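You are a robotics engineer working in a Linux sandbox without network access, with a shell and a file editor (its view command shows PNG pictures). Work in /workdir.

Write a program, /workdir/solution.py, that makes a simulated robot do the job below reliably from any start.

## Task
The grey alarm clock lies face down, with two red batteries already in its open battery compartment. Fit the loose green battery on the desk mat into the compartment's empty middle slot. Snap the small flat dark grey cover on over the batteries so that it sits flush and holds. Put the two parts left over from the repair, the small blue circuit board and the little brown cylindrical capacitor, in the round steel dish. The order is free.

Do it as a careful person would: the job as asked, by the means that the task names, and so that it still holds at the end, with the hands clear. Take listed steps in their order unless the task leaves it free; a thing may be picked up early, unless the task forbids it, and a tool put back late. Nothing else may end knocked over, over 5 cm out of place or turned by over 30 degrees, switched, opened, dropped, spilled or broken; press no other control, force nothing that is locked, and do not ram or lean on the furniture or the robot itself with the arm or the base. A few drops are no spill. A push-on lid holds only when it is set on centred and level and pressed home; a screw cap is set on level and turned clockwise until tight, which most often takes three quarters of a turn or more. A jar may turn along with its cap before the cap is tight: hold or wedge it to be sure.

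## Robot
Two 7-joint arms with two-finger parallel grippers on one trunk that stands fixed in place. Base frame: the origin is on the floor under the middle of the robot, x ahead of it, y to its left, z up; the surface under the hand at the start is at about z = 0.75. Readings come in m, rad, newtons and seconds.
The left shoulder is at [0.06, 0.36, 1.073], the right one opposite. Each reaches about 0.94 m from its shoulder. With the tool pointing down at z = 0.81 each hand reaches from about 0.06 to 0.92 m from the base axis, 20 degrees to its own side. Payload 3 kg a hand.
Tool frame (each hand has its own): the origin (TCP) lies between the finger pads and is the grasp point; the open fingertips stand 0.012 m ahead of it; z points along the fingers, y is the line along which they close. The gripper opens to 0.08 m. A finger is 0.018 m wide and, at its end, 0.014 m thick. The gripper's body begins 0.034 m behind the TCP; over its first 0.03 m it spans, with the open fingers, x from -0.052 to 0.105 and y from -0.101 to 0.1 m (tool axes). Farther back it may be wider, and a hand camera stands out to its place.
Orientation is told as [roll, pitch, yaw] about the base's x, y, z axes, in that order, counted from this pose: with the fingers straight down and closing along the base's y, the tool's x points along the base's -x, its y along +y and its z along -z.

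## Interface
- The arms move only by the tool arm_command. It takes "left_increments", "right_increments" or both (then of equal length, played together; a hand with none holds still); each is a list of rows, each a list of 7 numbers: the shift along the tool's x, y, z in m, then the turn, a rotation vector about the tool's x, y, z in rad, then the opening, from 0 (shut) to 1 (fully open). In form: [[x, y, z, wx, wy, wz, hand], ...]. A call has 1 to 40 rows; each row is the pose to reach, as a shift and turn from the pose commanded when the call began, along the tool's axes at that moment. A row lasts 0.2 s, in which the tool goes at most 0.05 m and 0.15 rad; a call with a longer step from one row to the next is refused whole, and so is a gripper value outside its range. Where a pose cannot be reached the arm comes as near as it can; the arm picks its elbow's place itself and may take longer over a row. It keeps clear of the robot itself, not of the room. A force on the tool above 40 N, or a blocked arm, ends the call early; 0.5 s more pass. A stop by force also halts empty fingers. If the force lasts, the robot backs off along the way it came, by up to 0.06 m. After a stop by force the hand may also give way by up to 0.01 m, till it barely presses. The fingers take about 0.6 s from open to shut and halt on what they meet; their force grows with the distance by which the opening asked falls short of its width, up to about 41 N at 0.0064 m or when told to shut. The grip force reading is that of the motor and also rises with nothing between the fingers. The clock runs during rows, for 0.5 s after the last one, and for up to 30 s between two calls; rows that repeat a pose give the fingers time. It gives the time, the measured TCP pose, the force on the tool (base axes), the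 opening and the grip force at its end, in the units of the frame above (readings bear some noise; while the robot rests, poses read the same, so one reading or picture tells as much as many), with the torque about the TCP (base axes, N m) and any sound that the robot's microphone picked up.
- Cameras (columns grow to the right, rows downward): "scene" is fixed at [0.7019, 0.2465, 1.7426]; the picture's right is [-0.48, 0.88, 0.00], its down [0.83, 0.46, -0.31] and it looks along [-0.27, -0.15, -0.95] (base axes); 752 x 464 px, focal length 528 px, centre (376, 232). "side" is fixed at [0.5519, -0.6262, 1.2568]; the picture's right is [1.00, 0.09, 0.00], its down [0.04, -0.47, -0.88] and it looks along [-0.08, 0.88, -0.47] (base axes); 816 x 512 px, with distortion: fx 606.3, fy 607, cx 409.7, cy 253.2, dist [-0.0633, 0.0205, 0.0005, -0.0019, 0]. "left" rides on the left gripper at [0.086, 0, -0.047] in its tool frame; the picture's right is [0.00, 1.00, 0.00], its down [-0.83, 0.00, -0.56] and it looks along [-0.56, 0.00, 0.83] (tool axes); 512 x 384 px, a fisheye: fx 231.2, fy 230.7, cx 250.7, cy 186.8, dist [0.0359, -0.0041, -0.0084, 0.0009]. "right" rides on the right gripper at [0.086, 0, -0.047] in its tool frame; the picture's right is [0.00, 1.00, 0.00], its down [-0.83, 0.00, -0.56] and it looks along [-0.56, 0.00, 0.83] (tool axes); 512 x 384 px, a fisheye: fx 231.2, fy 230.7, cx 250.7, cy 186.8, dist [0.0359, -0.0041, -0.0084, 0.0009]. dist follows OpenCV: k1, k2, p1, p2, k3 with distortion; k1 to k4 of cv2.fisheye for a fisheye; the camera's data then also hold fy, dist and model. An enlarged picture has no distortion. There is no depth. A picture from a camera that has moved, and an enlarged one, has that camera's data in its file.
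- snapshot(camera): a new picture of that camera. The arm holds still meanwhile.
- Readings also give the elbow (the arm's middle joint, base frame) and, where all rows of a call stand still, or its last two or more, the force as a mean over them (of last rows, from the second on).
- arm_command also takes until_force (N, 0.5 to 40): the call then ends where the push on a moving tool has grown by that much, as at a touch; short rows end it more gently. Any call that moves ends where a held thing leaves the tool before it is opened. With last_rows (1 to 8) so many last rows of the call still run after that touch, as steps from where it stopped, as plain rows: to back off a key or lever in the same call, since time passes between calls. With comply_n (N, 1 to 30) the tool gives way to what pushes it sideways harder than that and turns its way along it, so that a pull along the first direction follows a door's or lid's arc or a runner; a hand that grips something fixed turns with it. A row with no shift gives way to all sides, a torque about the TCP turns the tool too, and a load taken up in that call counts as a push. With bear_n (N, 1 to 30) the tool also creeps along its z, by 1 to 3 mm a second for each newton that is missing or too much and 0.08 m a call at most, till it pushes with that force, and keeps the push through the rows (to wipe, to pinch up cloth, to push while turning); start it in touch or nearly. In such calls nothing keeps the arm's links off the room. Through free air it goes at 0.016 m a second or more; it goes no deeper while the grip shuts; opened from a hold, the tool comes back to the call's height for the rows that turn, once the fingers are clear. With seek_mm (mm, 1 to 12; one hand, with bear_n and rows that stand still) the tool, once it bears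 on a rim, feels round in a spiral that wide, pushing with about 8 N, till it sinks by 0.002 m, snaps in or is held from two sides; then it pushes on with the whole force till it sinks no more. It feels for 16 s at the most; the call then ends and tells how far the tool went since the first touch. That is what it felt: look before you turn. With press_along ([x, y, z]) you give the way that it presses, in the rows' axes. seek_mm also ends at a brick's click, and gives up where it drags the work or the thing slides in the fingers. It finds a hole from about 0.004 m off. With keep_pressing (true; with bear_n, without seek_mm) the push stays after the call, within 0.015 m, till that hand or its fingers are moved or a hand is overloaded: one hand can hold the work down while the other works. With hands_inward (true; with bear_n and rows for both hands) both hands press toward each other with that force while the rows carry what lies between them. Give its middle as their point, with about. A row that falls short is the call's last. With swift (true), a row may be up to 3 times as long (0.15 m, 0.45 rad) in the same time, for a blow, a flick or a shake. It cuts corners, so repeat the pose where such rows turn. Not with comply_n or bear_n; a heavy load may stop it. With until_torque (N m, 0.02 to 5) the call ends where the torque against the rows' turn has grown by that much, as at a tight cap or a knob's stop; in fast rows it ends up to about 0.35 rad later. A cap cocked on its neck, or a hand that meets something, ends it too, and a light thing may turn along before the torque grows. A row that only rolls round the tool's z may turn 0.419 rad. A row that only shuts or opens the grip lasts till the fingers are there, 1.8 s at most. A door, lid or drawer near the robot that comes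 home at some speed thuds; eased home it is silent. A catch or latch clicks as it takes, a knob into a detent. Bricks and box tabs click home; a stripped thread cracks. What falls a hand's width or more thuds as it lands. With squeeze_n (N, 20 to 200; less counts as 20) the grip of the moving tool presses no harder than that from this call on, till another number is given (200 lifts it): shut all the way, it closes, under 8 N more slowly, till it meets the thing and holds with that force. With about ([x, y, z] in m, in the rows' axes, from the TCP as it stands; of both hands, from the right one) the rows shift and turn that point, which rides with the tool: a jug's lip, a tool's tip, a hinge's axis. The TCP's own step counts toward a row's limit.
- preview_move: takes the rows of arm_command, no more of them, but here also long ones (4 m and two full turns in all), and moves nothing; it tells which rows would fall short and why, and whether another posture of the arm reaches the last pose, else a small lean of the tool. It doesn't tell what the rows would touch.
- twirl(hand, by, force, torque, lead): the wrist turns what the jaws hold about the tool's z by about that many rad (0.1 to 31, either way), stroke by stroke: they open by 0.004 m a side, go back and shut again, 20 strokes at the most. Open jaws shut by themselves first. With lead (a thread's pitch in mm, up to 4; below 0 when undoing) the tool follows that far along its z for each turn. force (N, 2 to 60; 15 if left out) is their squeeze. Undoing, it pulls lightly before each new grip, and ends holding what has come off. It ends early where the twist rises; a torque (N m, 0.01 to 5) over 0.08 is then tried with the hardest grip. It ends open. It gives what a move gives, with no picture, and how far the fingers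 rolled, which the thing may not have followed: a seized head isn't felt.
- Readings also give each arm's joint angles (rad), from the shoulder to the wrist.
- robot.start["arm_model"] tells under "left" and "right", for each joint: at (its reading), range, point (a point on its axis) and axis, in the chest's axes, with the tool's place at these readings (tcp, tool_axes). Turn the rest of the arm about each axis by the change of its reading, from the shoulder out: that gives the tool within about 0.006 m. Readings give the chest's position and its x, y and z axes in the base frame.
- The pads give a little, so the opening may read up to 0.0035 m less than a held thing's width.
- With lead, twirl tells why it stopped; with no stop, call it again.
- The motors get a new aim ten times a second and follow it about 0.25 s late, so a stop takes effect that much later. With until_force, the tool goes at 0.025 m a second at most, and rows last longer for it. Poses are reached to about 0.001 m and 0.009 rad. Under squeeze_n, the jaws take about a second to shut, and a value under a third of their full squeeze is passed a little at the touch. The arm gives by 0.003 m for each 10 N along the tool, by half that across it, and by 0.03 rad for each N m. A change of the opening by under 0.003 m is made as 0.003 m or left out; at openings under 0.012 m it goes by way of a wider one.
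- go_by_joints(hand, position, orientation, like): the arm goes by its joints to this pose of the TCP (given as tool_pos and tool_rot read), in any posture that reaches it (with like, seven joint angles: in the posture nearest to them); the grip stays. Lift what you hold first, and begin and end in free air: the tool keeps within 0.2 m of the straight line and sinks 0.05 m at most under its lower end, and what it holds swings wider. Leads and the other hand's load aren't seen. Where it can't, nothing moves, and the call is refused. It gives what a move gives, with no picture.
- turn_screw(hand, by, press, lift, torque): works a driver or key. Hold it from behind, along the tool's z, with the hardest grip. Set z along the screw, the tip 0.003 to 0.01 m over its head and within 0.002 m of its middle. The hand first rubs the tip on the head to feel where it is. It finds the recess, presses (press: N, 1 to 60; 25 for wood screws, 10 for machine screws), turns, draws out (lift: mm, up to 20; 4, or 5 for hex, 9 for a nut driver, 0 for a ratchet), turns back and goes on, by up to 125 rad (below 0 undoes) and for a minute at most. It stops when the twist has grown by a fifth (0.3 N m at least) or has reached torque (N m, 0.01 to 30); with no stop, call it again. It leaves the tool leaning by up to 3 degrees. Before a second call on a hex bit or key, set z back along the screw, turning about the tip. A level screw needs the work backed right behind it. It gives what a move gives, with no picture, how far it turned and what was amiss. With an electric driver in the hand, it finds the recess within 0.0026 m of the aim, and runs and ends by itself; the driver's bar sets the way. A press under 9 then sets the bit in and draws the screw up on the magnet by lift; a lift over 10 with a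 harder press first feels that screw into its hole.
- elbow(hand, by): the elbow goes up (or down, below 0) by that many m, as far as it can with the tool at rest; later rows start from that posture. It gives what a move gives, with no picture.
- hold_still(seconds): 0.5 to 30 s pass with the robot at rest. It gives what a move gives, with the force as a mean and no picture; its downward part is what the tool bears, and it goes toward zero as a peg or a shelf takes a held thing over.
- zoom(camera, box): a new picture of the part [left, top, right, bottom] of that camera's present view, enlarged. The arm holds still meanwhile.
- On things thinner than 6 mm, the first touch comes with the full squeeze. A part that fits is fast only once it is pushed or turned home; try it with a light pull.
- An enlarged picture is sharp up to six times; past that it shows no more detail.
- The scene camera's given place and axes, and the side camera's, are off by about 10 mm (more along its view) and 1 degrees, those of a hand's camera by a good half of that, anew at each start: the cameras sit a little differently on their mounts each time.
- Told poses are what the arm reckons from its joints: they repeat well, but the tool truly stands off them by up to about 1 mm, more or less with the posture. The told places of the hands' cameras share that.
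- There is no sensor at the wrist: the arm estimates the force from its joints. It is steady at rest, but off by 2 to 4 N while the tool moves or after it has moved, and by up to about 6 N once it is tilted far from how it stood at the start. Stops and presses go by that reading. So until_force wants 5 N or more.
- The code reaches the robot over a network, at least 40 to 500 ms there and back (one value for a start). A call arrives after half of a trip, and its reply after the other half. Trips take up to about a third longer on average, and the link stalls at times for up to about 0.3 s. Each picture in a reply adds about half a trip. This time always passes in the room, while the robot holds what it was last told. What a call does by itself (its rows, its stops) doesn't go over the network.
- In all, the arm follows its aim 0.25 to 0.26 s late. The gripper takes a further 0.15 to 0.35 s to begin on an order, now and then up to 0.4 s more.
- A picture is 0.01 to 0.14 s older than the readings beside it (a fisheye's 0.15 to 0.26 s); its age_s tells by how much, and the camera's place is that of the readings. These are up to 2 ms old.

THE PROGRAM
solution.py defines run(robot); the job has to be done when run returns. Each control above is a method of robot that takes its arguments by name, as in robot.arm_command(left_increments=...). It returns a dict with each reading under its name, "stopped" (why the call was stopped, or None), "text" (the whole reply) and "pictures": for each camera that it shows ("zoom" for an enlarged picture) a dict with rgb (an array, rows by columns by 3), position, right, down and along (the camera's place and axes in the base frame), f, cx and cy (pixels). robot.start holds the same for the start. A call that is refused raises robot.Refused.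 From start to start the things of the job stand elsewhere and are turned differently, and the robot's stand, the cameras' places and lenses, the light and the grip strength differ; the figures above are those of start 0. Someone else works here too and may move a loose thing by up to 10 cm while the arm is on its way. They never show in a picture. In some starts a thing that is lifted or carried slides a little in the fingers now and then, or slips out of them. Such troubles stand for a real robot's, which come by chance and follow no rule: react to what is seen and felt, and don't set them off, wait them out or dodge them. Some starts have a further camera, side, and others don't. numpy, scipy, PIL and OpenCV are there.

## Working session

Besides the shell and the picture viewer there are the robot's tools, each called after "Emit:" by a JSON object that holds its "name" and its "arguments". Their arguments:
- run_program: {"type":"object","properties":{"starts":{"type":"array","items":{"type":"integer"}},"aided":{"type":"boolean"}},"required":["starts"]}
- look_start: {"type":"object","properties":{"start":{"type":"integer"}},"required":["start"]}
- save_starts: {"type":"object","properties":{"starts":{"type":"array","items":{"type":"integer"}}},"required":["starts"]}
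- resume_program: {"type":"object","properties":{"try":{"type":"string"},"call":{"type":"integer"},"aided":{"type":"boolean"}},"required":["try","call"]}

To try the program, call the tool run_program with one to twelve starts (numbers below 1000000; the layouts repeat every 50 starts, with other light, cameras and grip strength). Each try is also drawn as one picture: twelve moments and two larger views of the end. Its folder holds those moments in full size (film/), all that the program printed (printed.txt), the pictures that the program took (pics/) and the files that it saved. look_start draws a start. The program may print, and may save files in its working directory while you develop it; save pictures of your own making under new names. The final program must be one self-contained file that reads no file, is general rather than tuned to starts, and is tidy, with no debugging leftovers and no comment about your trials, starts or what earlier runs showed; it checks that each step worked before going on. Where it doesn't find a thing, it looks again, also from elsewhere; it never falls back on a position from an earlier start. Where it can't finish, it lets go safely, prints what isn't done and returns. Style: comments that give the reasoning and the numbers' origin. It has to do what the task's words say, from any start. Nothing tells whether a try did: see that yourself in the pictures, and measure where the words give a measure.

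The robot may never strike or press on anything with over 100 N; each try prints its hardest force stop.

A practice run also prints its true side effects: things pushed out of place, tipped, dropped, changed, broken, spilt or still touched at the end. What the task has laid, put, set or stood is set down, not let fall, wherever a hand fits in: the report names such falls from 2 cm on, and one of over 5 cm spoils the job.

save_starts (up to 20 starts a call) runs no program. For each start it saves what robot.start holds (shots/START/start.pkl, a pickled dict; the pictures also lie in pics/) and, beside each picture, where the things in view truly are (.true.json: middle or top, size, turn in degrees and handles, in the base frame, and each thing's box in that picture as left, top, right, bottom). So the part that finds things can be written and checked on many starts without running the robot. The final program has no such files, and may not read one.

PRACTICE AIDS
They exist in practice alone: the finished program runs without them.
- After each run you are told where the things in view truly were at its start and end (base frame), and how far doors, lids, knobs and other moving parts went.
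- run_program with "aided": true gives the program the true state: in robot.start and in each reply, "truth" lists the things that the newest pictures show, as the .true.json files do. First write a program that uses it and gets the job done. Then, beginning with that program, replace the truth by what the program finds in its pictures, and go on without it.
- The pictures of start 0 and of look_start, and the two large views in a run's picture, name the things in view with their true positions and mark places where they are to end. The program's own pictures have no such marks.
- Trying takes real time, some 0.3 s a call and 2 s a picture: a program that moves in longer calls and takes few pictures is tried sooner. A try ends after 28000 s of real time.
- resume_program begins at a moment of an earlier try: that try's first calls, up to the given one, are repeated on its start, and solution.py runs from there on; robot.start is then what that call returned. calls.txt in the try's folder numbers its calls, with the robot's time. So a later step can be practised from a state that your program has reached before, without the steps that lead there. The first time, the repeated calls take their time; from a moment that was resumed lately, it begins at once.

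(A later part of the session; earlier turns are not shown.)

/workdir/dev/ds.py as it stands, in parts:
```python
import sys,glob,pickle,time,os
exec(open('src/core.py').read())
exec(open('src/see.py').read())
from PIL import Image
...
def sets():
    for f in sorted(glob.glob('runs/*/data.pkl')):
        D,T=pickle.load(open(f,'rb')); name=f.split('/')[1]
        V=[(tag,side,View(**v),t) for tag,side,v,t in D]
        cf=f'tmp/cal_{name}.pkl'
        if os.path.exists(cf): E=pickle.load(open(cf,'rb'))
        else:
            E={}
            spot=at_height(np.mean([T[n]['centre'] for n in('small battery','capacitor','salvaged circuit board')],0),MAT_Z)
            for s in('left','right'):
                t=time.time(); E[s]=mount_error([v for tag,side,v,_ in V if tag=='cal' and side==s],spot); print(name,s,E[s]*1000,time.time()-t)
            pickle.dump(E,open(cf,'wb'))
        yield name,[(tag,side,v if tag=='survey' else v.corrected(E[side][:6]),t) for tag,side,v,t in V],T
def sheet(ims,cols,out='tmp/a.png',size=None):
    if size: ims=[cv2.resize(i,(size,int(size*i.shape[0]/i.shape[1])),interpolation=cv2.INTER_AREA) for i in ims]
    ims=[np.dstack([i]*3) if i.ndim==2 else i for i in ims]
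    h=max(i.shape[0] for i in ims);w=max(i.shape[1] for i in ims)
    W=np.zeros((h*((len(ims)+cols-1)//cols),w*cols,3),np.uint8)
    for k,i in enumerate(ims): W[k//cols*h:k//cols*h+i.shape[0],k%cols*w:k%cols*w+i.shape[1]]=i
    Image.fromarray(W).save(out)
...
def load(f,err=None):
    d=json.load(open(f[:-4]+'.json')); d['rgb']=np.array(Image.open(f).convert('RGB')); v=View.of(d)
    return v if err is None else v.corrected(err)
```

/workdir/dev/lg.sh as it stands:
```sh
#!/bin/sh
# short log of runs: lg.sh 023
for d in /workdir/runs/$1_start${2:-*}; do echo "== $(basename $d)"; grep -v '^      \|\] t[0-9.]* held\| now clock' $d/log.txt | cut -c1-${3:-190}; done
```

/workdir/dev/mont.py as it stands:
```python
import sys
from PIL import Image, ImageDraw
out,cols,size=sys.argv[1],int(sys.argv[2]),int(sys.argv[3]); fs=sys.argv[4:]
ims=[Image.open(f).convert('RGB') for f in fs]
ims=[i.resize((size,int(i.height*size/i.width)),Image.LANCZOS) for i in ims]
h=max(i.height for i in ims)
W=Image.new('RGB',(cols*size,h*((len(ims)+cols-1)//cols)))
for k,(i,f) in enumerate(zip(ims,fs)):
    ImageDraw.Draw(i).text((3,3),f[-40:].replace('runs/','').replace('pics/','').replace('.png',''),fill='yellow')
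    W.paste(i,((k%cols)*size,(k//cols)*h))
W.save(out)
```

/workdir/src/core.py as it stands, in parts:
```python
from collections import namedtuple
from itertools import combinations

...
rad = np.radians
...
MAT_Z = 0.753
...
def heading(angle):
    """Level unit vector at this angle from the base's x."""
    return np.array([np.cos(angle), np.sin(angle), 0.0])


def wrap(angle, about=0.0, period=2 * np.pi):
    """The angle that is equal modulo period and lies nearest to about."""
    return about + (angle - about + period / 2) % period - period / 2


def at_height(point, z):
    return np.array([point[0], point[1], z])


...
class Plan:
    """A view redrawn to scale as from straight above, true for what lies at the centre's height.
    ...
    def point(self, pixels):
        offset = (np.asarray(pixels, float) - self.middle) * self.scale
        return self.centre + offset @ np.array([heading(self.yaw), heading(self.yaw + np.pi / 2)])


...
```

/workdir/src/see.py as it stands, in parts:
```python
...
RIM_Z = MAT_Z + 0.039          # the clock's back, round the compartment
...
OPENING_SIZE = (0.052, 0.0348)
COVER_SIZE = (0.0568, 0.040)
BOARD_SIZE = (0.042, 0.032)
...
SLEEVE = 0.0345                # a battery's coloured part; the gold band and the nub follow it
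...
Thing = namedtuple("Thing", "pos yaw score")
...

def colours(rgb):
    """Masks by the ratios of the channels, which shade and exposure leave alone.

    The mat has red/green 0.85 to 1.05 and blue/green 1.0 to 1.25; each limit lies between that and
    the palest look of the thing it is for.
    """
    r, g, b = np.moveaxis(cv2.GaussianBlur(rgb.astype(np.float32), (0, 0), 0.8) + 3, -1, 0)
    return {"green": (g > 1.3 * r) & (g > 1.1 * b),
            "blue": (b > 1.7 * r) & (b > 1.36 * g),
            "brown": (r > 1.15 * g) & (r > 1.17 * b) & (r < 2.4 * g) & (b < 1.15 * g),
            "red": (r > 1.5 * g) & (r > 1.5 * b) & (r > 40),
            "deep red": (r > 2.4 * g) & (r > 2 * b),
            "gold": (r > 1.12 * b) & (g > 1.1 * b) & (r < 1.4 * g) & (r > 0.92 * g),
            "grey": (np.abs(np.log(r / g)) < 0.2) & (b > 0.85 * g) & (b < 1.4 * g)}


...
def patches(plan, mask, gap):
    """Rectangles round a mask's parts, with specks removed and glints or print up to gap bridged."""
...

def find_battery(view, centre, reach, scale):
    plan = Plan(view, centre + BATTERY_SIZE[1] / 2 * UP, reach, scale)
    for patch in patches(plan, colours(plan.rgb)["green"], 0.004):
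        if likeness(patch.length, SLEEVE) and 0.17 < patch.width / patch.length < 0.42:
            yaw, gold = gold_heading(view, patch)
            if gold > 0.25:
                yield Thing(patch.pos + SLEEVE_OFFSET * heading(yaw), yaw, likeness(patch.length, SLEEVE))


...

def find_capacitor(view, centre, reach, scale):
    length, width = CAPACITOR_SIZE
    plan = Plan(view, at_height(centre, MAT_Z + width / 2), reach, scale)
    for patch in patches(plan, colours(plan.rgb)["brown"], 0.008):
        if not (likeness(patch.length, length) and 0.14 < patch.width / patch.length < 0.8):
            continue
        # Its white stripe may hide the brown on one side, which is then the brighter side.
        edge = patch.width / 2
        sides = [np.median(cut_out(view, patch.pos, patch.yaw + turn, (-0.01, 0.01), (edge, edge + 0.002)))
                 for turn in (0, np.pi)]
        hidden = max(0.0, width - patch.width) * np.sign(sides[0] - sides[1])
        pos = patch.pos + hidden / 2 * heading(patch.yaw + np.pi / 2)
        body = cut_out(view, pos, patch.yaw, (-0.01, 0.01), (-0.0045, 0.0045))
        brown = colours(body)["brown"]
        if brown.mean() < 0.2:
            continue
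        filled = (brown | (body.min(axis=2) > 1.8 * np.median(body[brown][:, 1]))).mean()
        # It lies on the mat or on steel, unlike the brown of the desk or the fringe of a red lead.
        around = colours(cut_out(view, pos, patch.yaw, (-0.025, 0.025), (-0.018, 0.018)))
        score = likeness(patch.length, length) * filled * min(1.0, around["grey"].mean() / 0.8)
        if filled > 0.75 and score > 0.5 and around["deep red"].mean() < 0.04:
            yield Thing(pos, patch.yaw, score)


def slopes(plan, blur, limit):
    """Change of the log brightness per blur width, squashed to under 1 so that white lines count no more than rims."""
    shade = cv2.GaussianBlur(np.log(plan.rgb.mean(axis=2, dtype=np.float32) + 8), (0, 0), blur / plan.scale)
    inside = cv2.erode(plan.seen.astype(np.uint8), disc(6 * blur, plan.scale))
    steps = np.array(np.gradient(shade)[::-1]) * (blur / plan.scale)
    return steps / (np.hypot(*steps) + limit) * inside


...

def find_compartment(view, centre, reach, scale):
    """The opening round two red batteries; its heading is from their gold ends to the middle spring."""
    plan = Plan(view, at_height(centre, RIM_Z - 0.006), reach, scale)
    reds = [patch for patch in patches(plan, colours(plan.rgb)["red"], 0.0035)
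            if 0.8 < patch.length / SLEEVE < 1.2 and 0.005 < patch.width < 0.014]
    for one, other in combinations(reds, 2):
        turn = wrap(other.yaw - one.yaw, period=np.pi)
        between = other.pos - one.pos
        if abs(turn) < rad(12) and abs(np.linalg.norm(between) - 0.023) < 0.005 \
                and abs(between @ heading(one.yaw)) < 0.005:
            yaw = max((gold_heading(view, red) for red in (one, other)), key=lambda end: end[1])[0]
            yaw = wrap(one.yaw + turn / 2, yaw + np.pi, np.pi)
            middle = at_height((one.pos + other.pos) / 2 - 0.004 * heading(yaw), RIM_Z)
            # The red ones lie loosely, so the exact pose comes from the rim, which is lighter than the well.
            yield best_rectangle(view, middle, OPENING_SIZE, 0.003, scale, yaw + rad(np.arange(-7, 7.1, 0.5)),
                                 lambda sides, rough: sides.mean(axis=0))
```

View /workdir/tmp/a.png

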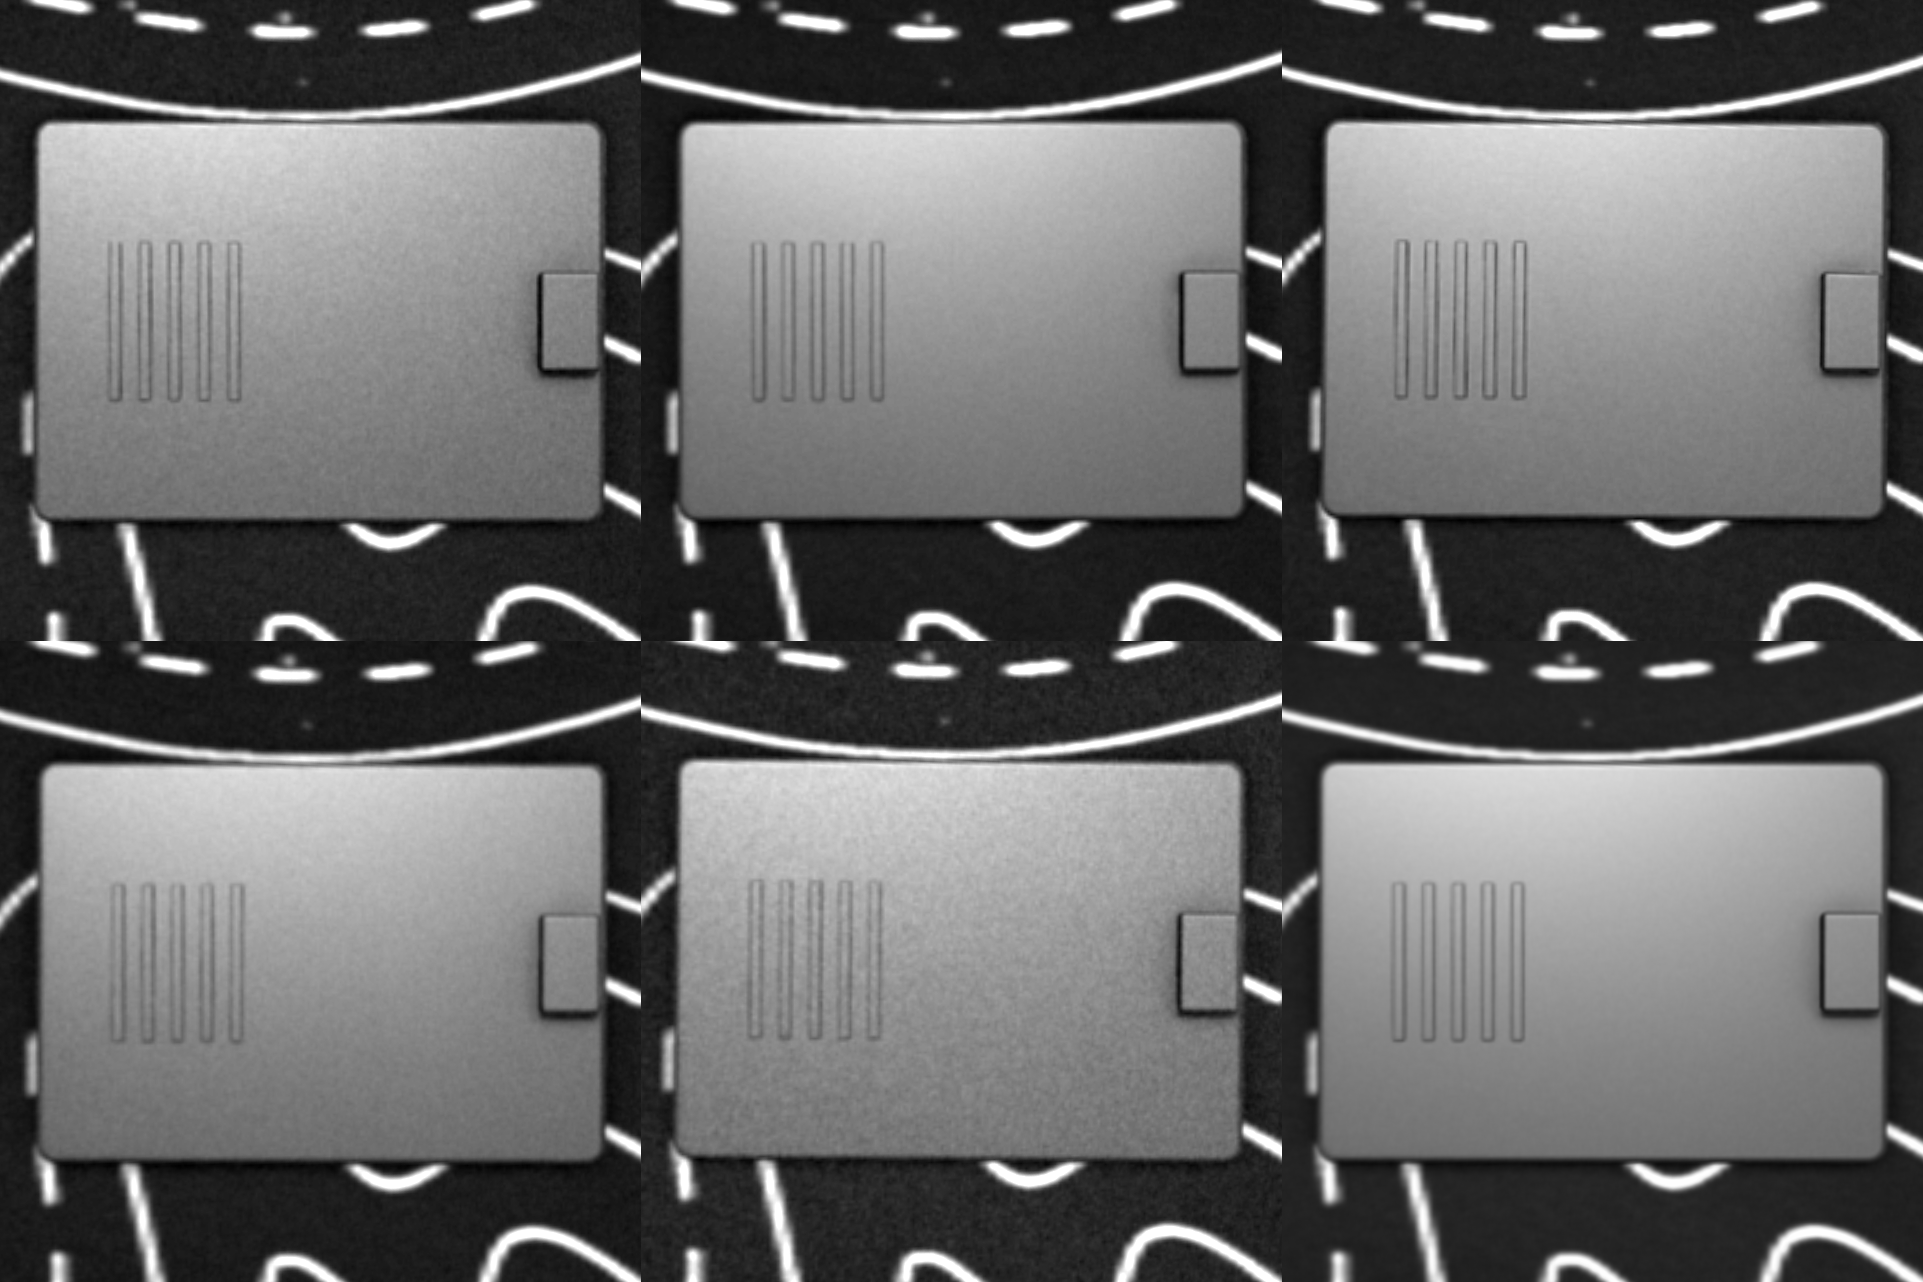

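```bash
cd /workdir; cat > tmp/newcov.py <<'E'
def grain(plan, blur, limit):
    """Each edge's direction, as a complex number of twice its angle, so that a line's two sides add up."""
    dx, dy = slopes(plan, blur, limit)
    return dx * dx - dy * dy, 2 * dx * dy


# The cover's lines as middle (along, across), length and whether they run across it: outline, tab and ribs.
COVER_LINES = [(0.0285, 0, 0.040, True), (-0.0285, 0, 0.040, True), (0, 0.020, 0.057, False), (0, -0.020, 0.057, False),
               (0.022, 0, 0.010, True), (0.025, 0.005, 0.006, False), (0.025, -0.005, 0.006, False),
               *[(-0.0085 - 0.003 * k, 0, 0.016, True) for k in range(5)]]


def cover_drawing(along, across, blur):
    drawing = 0
    for k, (a, b, length, crosswise) in enumerate(COVER_LINES):
        off, on = (along - a, across - b) if crosswise else (across - b, along - a)
        drawing = drawing + (1 if crosswise else -1) * (1 if k < 7 else RIB) * np.exp(-0.5 * (off / blur) ** 2) * (np.abs(on) < length / 2)
    return drawing

RIB=0.4; LIM=0.01; FINE=0.0003
def find_cover(view, centre, reach, scale):
    z = MAT_Z + 0.003
    scale = max(scale, FINE)

    def best(spot, reach, blur, yaws, zooms):
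        plan = Plan(view, spot, reach + 0.036 * max(zooms), scale)
        step = max(1, int(0.8 * blur / scale))
        field = [cv2.GaussianBlur(part.astype(np.float32), (0, 0), 0.8 * blur / scale)[::step, ::step] for part in grain(plan, scale, LIM)]
        energy = field[0] ** 2 + field[1] ** 2
        half = round(0.036 * max(zooms) / scale / step)
        x, y = np.meshgrid(*[np.arange(-half, half + 1) * scale * step] * 2)
        found = []
        for yaw in yaws:
            aligned = field[0] * np.float32(np.cos(2 * yaw)) + field[1] * np.float32(np.sin(2 * yaw))
            for zoom in zooms:
                along, across = np.tensordot(level_axes(yaw)[:, :2], [x, y], 1) / zoom
                inside = (np.abs(along) < 0.0285 + blur) & (np.abs(across) < 0.02 + blur)
                drawing = cover_drawing(along, across, blur) * inside
                match, clutter = (cv2.matchTemplate(image, kernel.astype(np.float32), cv2.TM_CCORR) for image, kernel in ((aligned, drawing), (energy, inside)))
                _, score, _, place = cv2.minMaxLoc(match / np.sqrt(clutter + FLOOR * inside.sum()) / np.linalg.norm(drawing))
                found.append((score, plan.point((np.array(place) + half) * step), yaw, zoom))
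        return max(found, key=lambda entry: entry[0])

    distance = view.position[2] - z
    most = distance / (distance - 0.04)
    _, spot, yaw, zoom = best(at_height(centre, z), reach, 0.0015, rad(np.arange(0, 360, 6)), np.linspace(1, most, 1 + round((most - 1) / 0.06)))
    _, spot, yaw, zoom = best(spot, 0.004, max(scale, 0.0006), np.r_[yaw + rad(np.arange(-4, 4.1, 2)), yaw + rad(np.arange(176, 184.1, 2))], zoom + np.arange(-0.045, 0.05, 0.015))
    score, spot, yaw, zoom = best(spot, 0.002, max(scale, 0.0004), yaw + rad(np.arange(-1, 1.1, 0.5)), zoom + np.arange(-0.01, 0.011, 0.005))
    yield Thing(view.position + (spot - view.position) / zoom, yaw, score)
FLOOR=1e-4
def level_axes(yaw):
    return np.array([heading(yaw), heading(yaw + np.pi / 2)])
E
cat > tmp/c2.py <<'E'
exec(open('dev/ds.py').read()); exec(open('tmp/newcov.py').read())
for a in sys.argv[1:]: exec(a)
from multiprocessing import Pool
cv2.setNumThreads(1)
J=[]
for name,V,T in list(sets())[::2]:
    p=np.array(T['battery cover']['centre'])
    J.append(('wide '+name,V[0][2],[0.58,0.45,MAT_Z],0.25,0.0008,p))
    J.append(('wideNEG '+name,V[1][2],[0.58,0.05,MAT_Z],0.2,0.0008,p))
    J.append(('close '+name,V[23][2],p+[0.004,-0.003,0],0.06,0.0002,p))
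    J.append(('closeNEG '+name,V[20][2],at_height(T['centre clock battery slot']['top'],MAT_Z),0.06,0.0002,p))
for s,ks,sl in((2,(49,50),(.656,.223)),(34,(54,55),(.603,.172)),(49,(50,51),(.605,.278)),(9,(60,62,66,74),(.56,.223))):
    fs=sorted(glob.glob(f'runs/023_start{s}/pics/*_zoom.png'))
    for k in ks: J.append((f'clock {s} {k}',load(fs[k-1]),[*sl,MAT_Z],0.06,0.0002,np.array([*sl,0.795])))
for k in(61,69,64): J.append((f'clockwide 9 {k}',load(fs[k-1]),[*sl,MAT_Z],0.25,0.0008,np.array([*sl,0.795])))
for k in(75,76,77): 
    v=load(fs[k-1]);J.append((f'keysNEG 9 {k}',v,at_height(v.position,MAT_Z),0.06,0.0002,np.array([*sl,0.795])))
def f(j):
    t=time.time(); c=next(find_cover(j[1],np.array(j[2]),j[3],j[4]))
    return '%-24s %s %.1f s%.2f t%.1f'%(j[0],np.round((c.pos-j[5])*1000,1),np.degrees(wrap(c.yaw)),c.score,time.time()-t)
with Pool(4) as P: print('\n'.join(sorted(P.map(f,J))))
E
nproc; python3 tmp/c2.py
```

```text
2
clock 2 49               [-4.4  3.5  4.4] 85.5 s0.84 t6.7
clock 2 50               [-4.3  3.1  3.3] 85.5 s0.83 t6.8
clock 34 54              [ 0.8 -0.8  0.4] 83.5 s0.84 t7.1
clock 34 55              [ 2.1 -2.  -1.3] 83.5 s0.84 t6.5
clock 49 50              [ 4.  -1.7 -6.8] 86.5 s0.79 t6.2
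clock 49 51              [-2.3  1.9 -8.8] 86.5 s0.78 t6.5
clock 9 60               [-5.4 -0.2 -5.9] 87.5 s0.82 t6.6
clock 9 62               [-5.1 -0.  -4.5] 87.5 s0.79 t6.9
clock 9 66               [ 4.4  1.  -6.5] 87.0 s0.82 t6.6
clock 9 74               [ 6.4  0.5 -5.9] 87.5 s0.82 t5.7
clockwide 9 61           [ -4.4  -0.8 -12.3] 87.0 s0.76 t11.5
clockwide 9 64           [  1.2  -1.2 -14.5] 87.5 s0.70 t1.8
clockwide 9 69           [ -2.8  -1.2 -12.3] 87.5 s0.73 t8.2
close 019_start1         [ 0.1 -1.2 -0.5] 90.0 s0.82 t5.3
close 020_start53        [-0.2 -1.3 -2.1] 90.0 s0.83 t5.7
close 020_start55        [ 0.3  0.4 -2.2] 90.0 s0.81 t5.7
close 020_start57        [-1.   0.2 -0.6] 90.0 s0.83 t5.6
close 020_start59        [ 0.4  0.  -0.6] 90.0 s0.82 t5.4
closeNEG 019_start1      [ -14.3 -252.5    5. ] -5.5 s0.48 t5.7
closeNEG 020_start53     [ -13.5 -252.8    9.7] 174.5 s0.44 t5.8
closeNEG 020_start55     [   9.6 -253.2    1.8] 175.5 s0.37 t5.7
closeNEG 020_start57     [ -12.9 -252.1    7.6] 174.5 s0.44 t5.4
closeNEG 020_start59     [ -15.8 -254.4   -3.5] -5.5 s0.48 t5.3
keysNEG 9 75             [213.9  -0.9  -7. ] -90.0 s0.67 t6.7
keysNEG 9 76             [221.   67.1 -10.4] -90.0 s0.62 t6.5
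keysNEG 9 77             [220.3  70.3 -10.4] -90.0 s0.59 t5.7
wide 019_start1          [190.  -90.8  56.8] 90.0 s0.71 t9.3
wide 020_start53         [  8.8   0.3 -20.9] 89.0 s0.82 t8.6
wide 020_start55         [ -6.7  -8.7 -12.7] 90.0 s0.68 t8.6
wide 020_start57         [ 195.4 -101.8   56.8] 90.0 s0.73 t8.7
wide 020_start59         [191.3 -99.8  52.6] 90.0 s0.69 t9.4
wideNEG 019_start1       [ 186.  -138.2   56.8] 90.0 s0.69 t8.1
wideNEG 020_start53      [-237.6 -215.4   25.4] 87.5 s0.43 t7.8
wideNEG 020_start55      [   0.4 -153.3   20.4] -5.5 s0.41 t8.5
wideNEG 020_start57      [ 196.6 -325.7   56.7] -90.0 s0.60 t8.9
wideNEG 020_start59      [ 188.6 -216.2   56.8] -90.5 s0.68 t8.1
```

```bash
cd /workdir; cat >> tmp/c2.py <<'E'
E
sed -i 's/^    return .%-24s.*/    im=Plan(j[1],c.pos,0.04,0.0004,c.yaw).rgb.copy(); im=(255*(im\/255.)**0.6).astype(np.uint8); cv2.putText(im,"%s %.2f"%(j[0][:9],c.score),(2,14),0,0.45,(255,255,0)); return "%-24s %s %.1f s%.2f t%.1f"%(j[0],np.round((c.pos-j[5])*1000,1),np.degrees(wrap(c.yaw)),c.score,time.time()-t), im/; s/^with Pool.*/with Pool(2) as P: R=sorted(P.map(f,J),key=lambda r:r[0])\nprint("\\n".join(r[0] for r in R)); sheet([r[1] for r in R],9)/' tmp/c2.py; python3 tmp/c2.py >/dev/null
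```

```text
(no output)
```

View /workdir/tmp/a.png

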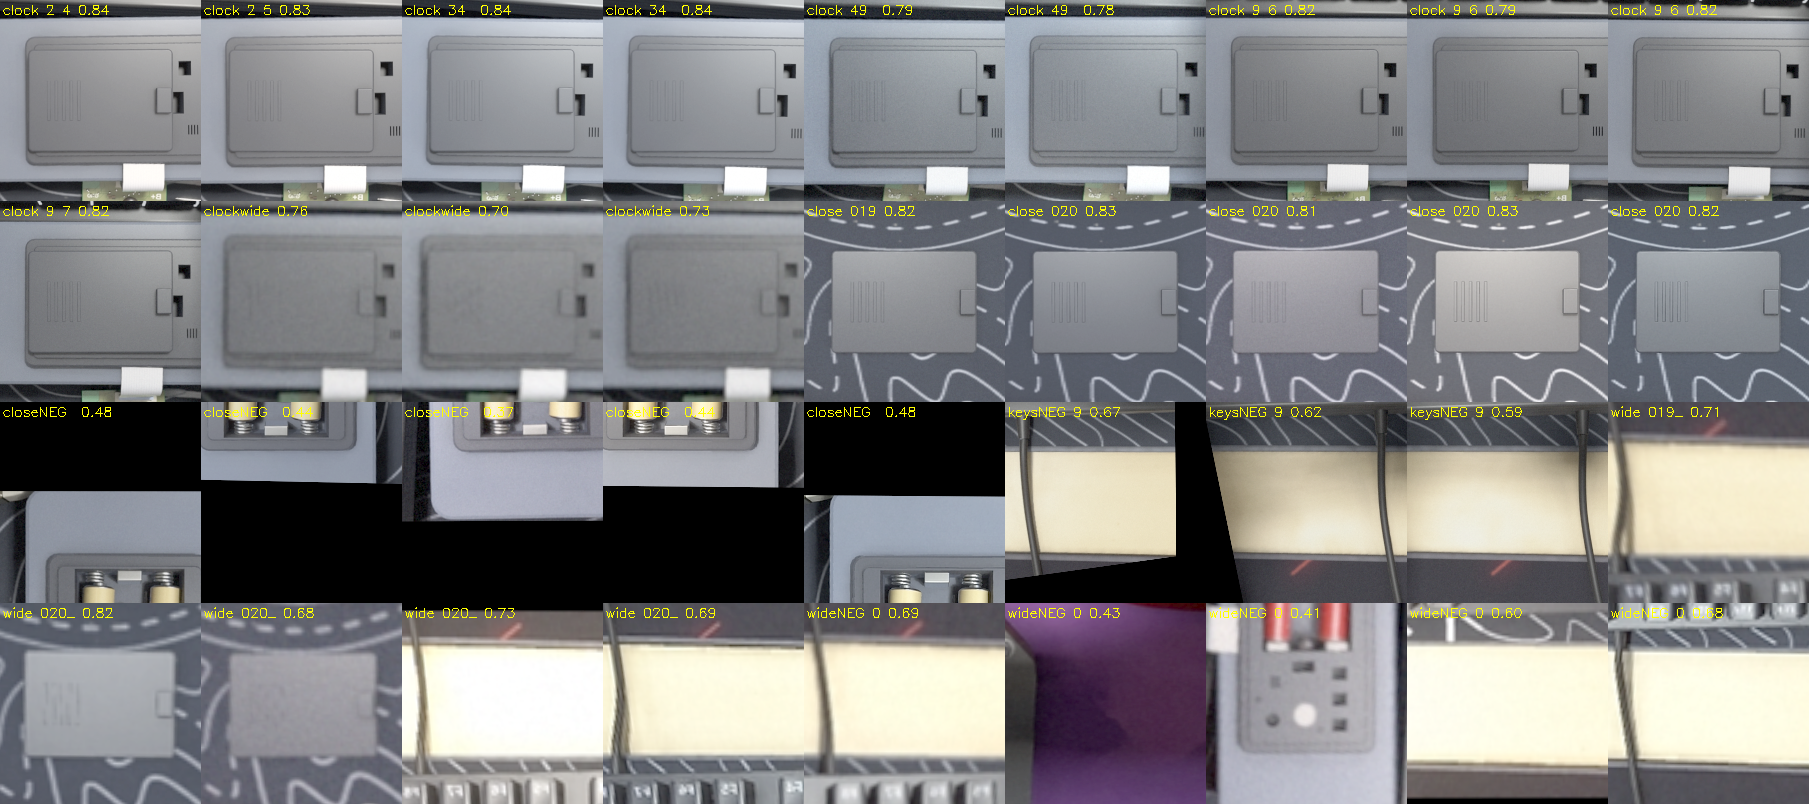

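```bash
cd /workdir; python3 - <<'E'
import re
s=open('src/see.py').read()
a=s.index('def find_cover'); b=s.index('def find_compartment')
new='''def cover_drawing(along, across, blur):
    """The cover's lines at these places, those across it positive and those along it negative."""
    def line(off, on, length):
        return np.exp(-0.5 * (off / blur) ** 2) * (np.abs(on) < length / 2)

    length, width = COVER_SIZE
    outline = line(np.abs(along) - length / 2, across, width) - line(np.abs(across) - width / 2, along, length)
    tab = line(along - 0.022, across, 0.010) - line(np.abs(across) - 0.005, along - 0.025, 0.006)
    ribs = sum(line(along + 0.0085 + 0.003 * k, across, 0.016) for k in range(5))
    return outline + tab + 0.4 * ribs


def find_cover(view, centre, reach, scale):
    """By its lines, for on the clock it is grey on grey; its heading is that of the end with the tab."""
    scale = max(scale, 0.0003)

    def best(spot, reach, blur, yaws, zooms):
        step = max(1, int(0.8 * blur / scale))
        plan = Plan(view, spot, reach + 0.036 * max(zooms), scale)
        dx, dy = slopes(plan, scale, 0.01)
        # Doubling an edge's angle makes both sides of a line count alike.
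        cos, sin, foreign = (cv2.GaussianBlur(part.astype(np.float32), (0, 0), 0.8 * blur / scale)[::step, ::step]
                             for part in (dx * dx - dy * dy, 2 * dx * dy, ~(colours(plan.rgb)["grey"] & plan.seen)))
        clutter = cos ** 2 + sin ** 2 + 0.1 * foreign + 1e-4
        half = round(0.036 * max(zooms) / scale / step)
        grid = np.array(np.meshgrid(*[np.arange(-half, half + 1) * scale * step] * 2), np.float32)
        for yaw, zoom in product(yaws, zooms):
            along, across = np.tensordot(level_axes(yaw)[:, :2] / zoom, grid, 1)
            inside = (np.abs(along) < COVER_SIZE[0] / 2 + blur) & (np.abs(across) < COVER_SIZE[1] / 2 + blur)
            drawing = cover_drawing(along, across, blur) * inside
            match, total = (cv2.matchTemplate(image.astype(np.float32), kernel.astype(np.float32), cv2.TM_CCORR)
                            for image, kernel in ((cos * np.cos(2 * yaw) + sin * np.sin(2 * yaw), drawing),
                                                  (clutter, inside)))
            _, score, _, place = cv2.minMaxLoc(match / np.sqrt(total) / np.linalg.norm(drawing))
            yield score, tuple(plan.point((np.array(place) + half) * step)), yaw, zoom

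    # It may lie anywhere from the mat up to the clock's back, where it looks larger.
    most = (view.position[2] - MAT_Z) / (view.position[2] - RIM_Z)
    _, spot, yaw, zoom = max(best(at_height(centre, MAT_Z + 0.003), reach, 0.0015, rad(np.arange(0, 360, 6)),
                                  np.linspace(1, most, 1 + round((most - 1) / 0.06))))
    _, spot, yaw, zoom = max(best(spot, 0.004, max(scale, 0.0006), yaw + rad([-4, -2, 0, 2, 4, 177, 180, 183]),
                                  zoom + np.linspace(-0.045, 0.045, 7)))
    score, spot, yaw, zoom = max(best(spot, 0.002, max(scale, 0.0004), yaw + rad(np.linspace(-1.5, 1.5, 7)),
                                      zoom + np.linspace(-0.008, 0.008, 3)))
    if score > THRESH:
        yield Thing(nearer(view, spot, zoom), yaw, score)


'''
s=s[:a]+new+s[b:]
s=s.replace('COVER_SIZE = (0.0568, 0.040)','COVER_SIZE = (0.057, 0.040)')
s=s.replace('''def find_battery(''','''def nearer(view, pos, zoom):
    """Where a thing is that looks larger than life by this factor in a plan at the height of pos."""
    return view.position + (np.array(pos) - view.position) / zoom


def find_battery(''',1)
s=s.replace('def colours','THRESH=0\ndef colours',1)
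open('src/see.py','w').write(s)
c=open('src/core.py').read()
c=c.replace('import combinations','import combinations, product')
c=c.replace('''def wrap(''','''def level_axes(yaw):
    """Rows: along the heading yaw, and a quarter turn anticlockwise from it."""
    return np.array([heading(yaw), heading(yaw + np.pi / 2)])


def wrap(''',1)
c=c.replace("return self.centre + offset @ np.array([heading(self.yaw), heading(self.yaw + np.pi / 2)])","return self.centre + offset @ level_axes(self.yaw)")
open('src/core.py','w').write(c)
E
sed -i "s/; exec(open('tmp\/newcov.py').read())//" tmp/c2.py; python3 tmp/c2.py
cat > tmp/z1.py <<'E'
exec(open('dev/ds.py').read())
for name,V,T in sets():
    out=[]
    for n,i,col,gap,L,z in(('capacitor',9,'brown',0.008,0.025,0.006),('salvaged circuit board',10,'blue',0.004,0.042,0.002),('small battery',11,'green',0.004,SLEEVE,0.00525),('small battery',19,'green',0.004,SLEEVE,0.00525)):
        v=V[i][2]; p=Plan(v,at_height(V[i][3][n]['centre'],MAT_Z+z),0.04,0.0002)
        q=min(patches(p,colours(p.rgb)[col],gap),key=lambda q:abs(q.length-L))
        out.append('%.3f d%.2f'%(q.length/L,v.position[2]-MAT_Z))
    print(name,out)
E
python3 tmp/z1.py
```

```text
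clock 2 49               [-4.4  3.5  4.5] 85.5 s0.84 t2.5
clock 2 50               [-4.3  3.1  3.6] 85.5 s0.83 t2.1
clock 34 54              [ 0.8 -0.8  0.2] 83.5 s0.84 t2.1
clock 34 55              [ 2.1 -2.  -1.6] 83.5 s0.84 t2.0
clock 49 50              [ 4.  -1.7 -7.1] 86.5 s0.79 t2.1
clock 49 51              [-2.1  1.9 -7.7] 86.5 s0.77 t2.3
clock 9 60               [-5.4 -0.2 -6.2] 87.5 s0.82 t2.4
clock 9 62               [-5.2 -0.  -5.3] 87.0 s0.81 t2.3
clock 9 66               [ 4.4  1.  -6.2] 87.0 s0.82 t2.3
clock 9 74               [ 6.4  0.5 -6.1] 87.5 s0.82 t2.2
clockwide 9 61           [ -4.4  -0.8 -12.9] 87.5 s0.75 t4.0
clockwide 9 64           [  1.2  -1.3 -13.6] 87.5 s0.70 t1.7
clockwide 9 69           [ -2.8  -1.2 -11. ] 87.0 s0.73 t1.8
close 019_start1         [ 0.1 -1.2 -0.1] 90.0 s0.81 t2.1
close 020_start53        [-0.2 -1.3 -2.6] 90.0 s0.83 t1.9
close 020_start55        [ 0.3  0.4 -1.4] 89.5 s0.81 t1.6
close 020_start57        [-1.   0.2 -1.4] 89.5 s0.83 t1.8
close 020_start59        [ 0.4  0.  -1.4] 90.5 s0.82 t1.7
closeNEG 019_start1      [   2.1 -191.2    8.2] -95.0 s0.28 t1.8
closeNEG 020_start53     [   1.2 -193.1    5.9] -95.0 s0.27 t1.7
closeNEG 020_start55     [   3.4 -189.9    5.7] -96.0 s0.27 t2.0
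closeNEG 020_start57     [  -1.  -196.4   36.4] 84.5 s0.29 t1.9
closeNEG 020_start59     [   2.1 -191.5    5. ] -95.0 s0.27 t1.5
keysNEG 9 75             [213.7  -0.5  -4.6] -90.0 s0.40 t1.2
keysNEG 9 76             [221.   66.9  -8.5] -90.0 s0.40 t1.1
keysNEG 9 77             [220.2  70.5  -8.5] 90.0 s0.42 t2.5
wide 019_start1          [ -6.2  -2.5 -10.7] 90.5 s0.63 t4.6
wide 020_start53         [  8.7   0.4 -20. ] 88.5 s0.82 t3.7
wide 020_start55         [ -6.6  -9.  -13.9] 90.0 s0.69 t3.8
wide 020_start57         [ 196.3 -103.    55.1] 89.5 s0.70 t4.0
wide 020_start59         [ -1.1  -2.1 -20.1] 90.0 s0.66 t4.0
wideNEG 019_start1       [  -2.3 -145.7   24.1] -5.0 s0.41 t3.6
wideNEG 020_start53      [ 109.2 -231.    30.4] -4.5 s0.34 t4.7
wideNEG 020_start55      [   0.2 -154.    24.1] -6.0 s0.41 t3.4
wideNEG 020_start57      [ 199.6 -232.9   48.5] -90.0 s0.57 t3.1
wideNEG 020_start59      [ 189.5 -215.2   55.1] -90.0 s0.56 t3.7
019_start1 ['0.995 d0.15', '1.028 d0.15', '1.005 d0.15', '1.005 d0.16']
019_start2 ['1.014 d0.16', '1.028 d0.16', '1.018 d0.16', '1.000 d0.15']
020_start53 ['1.006 d0.15', '1.031 d0.15', '1.015 d0.15', '0.997 d0.16']
020_start54 ['0.988 d0.16', '1.025 d0.16', '1.010 d0.16', '0.529 d0.15']
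020_start55 ['0.996 d0.16', '1.024 d0.16', '1.007 d0.16', '0.993 d0.16']
020_start56 ['0.974 d0.15', '1.019 d0.15', '1.002 d0.15', '1.002 d0.16']
020_start57 ['0.992 d0.15', '1.026 d0.15', '1.008 d0.15', '0.998 d0.16']
020_start58 ['0.985 d0.17', '1.024 d0.17', '1.006 d0.17', '1.000 d0.16']
020_start59 ['0.980 d0.16', '1.021 d0.16', '1.005 d0.16', '1.005 d0.16']
020_start60 ['0.983 d0.15', '1.015 d0.15', '0.999 d0.15', '1.000 d0.15']
```

```bash
cd /workdir; cat > tmp/z2.py <<'E'
exec(open('dev/ds.py').read())
ims=[]
for name,V,T in sets():
    v=V[0][2]; c=Plan(v,at_height(T['battery cover']['centre'],MAT_Z),0.012,0.0008).rgb.reshape(-1,3); v2=V[23][2]; c2=Plan(v2,at_height(T['battery cover']['centre'],MAT_Z),0.018,0.0008).rgb.reshape(-1,3)
    w=Plan(v,at_height(np.array(T['battery cover']['centre'])+[0.225,-0.1,0],MAT_Z),0.012,0.0008).rgb.reshape(-1,3)
    print(name,np.median(c,0),np.percentile(c2,99,axis=0),np.median(w,0))
    if name.endswith('54'): ims=[V[19][2].rgb,V[11][2].rgb]
sheet(ims,2)
E
python3 tmp/z2.py
```

```text
019_start1 [87. 89. 94.] [125.76 128.   132.  ] [244. 230. 183.]
019_start2 [162. 160. 159.] [134.   132.76 132.  ] [0. 0. 0.]
020_start53 [123. 126. 133.] [117. 121. 128.] [0. 0. 0.]
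020_start54 [126. 132. 144.] [151. 158. 169.] [0. 0. 0.]
020_start55 [119. 117. 125.] [141. 138. 145.] [0. 0. 0.]
020_start56 [136. 141. 143.] [139. 144. 146.] [0. 0. 0.]
020_start57 [76. 74. 76.] [180. 176. 171.] [255. 255. 255.]
020_start58 [133. 130. 130.] [149. 146. 146.] [0. 0. 0.]
020_start59 [ 89.  95. 102.] [122.   130.   136.76] [254. 250. 210.]
020_start60 [153. 161. 168.] [170. 178. 184.] [0. 0. 0.]
```

View /workdir/tmp/a.png

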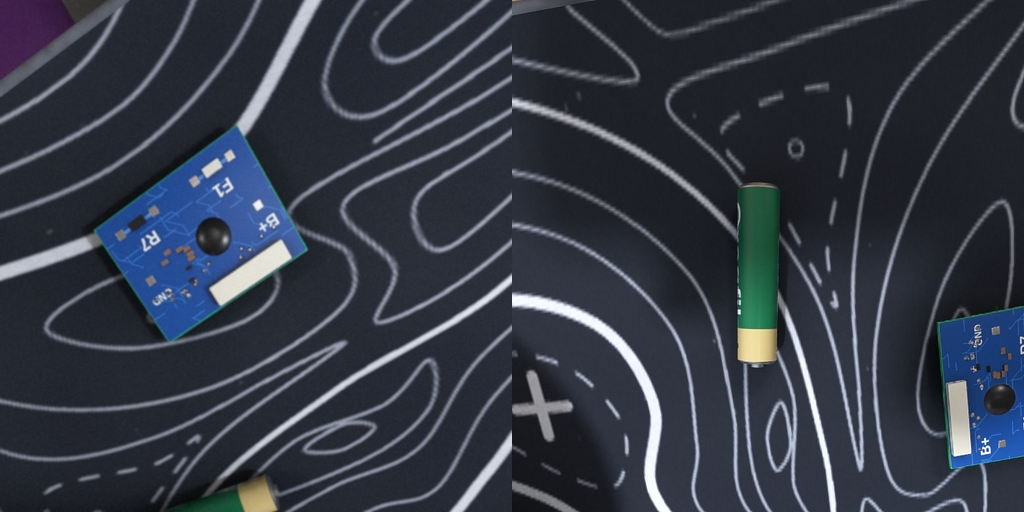

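```bash
cd /workdir; dev/lg.sh 023 9 150 | sed -n '/SLID bat/,/DONE: not the battery/p'; grep -a 'bat \[' runs/023_start9/log.txt | tail -2 | cut -c1-160; z(){ ls runs/023_start$1/pics/*_zoom.png | sed -n "$2p"; }; python3 dev/mont.py tmp/a.png 4 400 $(z 9 52) $(z 9 53) $(z 9 55) $(z 9 56)
```

```text
    [148] t226.8 SLID bat [11.3 -0.6 11.6 -0.1 10.   0.1  9. ] [0.553, 0.224, 0.804] [0.795, 0.812] lay_battery<fit_battery
    [153] t233.3 now bat [0.553, 0.219, 0.791] -96.0 18 [0.779, 0.803] from [0.553, 0.221, 0.794] set_opening<release<lay_battery<fit_battery
[157]    battery [-0.0061 -0.0008] -2.165969848632834
    [164] t250.4 now bat [0.554, 0.224, 0.791] -101.0 18 [0.779, 0.803] from [0.553, 0.219, 0.791] pinch<fit_battery
    [165] t251.8 now bat [0.554, 0.227, 0.791] -101.0 17 [0.779, 0.802] from [0.554, 0.224, 0.791] pinch<fit_battery
    [167] t254.8 now bat [0.555, 0.224, 0.79] -101.0 15 [0.779, 0.8] from [0.554, 0.227, 0.791] pinch<fit_battery
[171]    battery [-0.0026  0.0023] -11.331020355224672
[176]    press 0.8006
    [185] t282.0 now bat [0.556, 0.228, 0.789] -102.0 14 [0.779, 0.8] from [0.555, 0.224, 0.79] pinch<fit_battery
[191]    battery [-0.0004  0.0023] -9.8436546325683
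[196]    press 0.7968
    [205] t312.9 now bat [0.56, 0.225, 0.786] -92.0 8 [0.779, 0.793] from [0.556, 0.228, 0.789] pinch<fit_battery
[211]    battery [-0.0004 -0.0009] -0.5794296264647681
[215]    press 0.7905
[219]    battery [-0.0004 -0.0011] -0.4354515075683614
[219] DONE: not the battery is not fitted
    [205] t312.9 now bat [0.56, 0.225, 0.786] -92.0 8 [0.779, 0.793] from [0.556, 0.228, 0.789] pinch<fit_battery
    [234] t366.8 now bat [0.558, 0.224, 0.784] -93.0 8 [0.779, 0.79] from [0.56, 0.225, 0.786] settle<fit_cover
```

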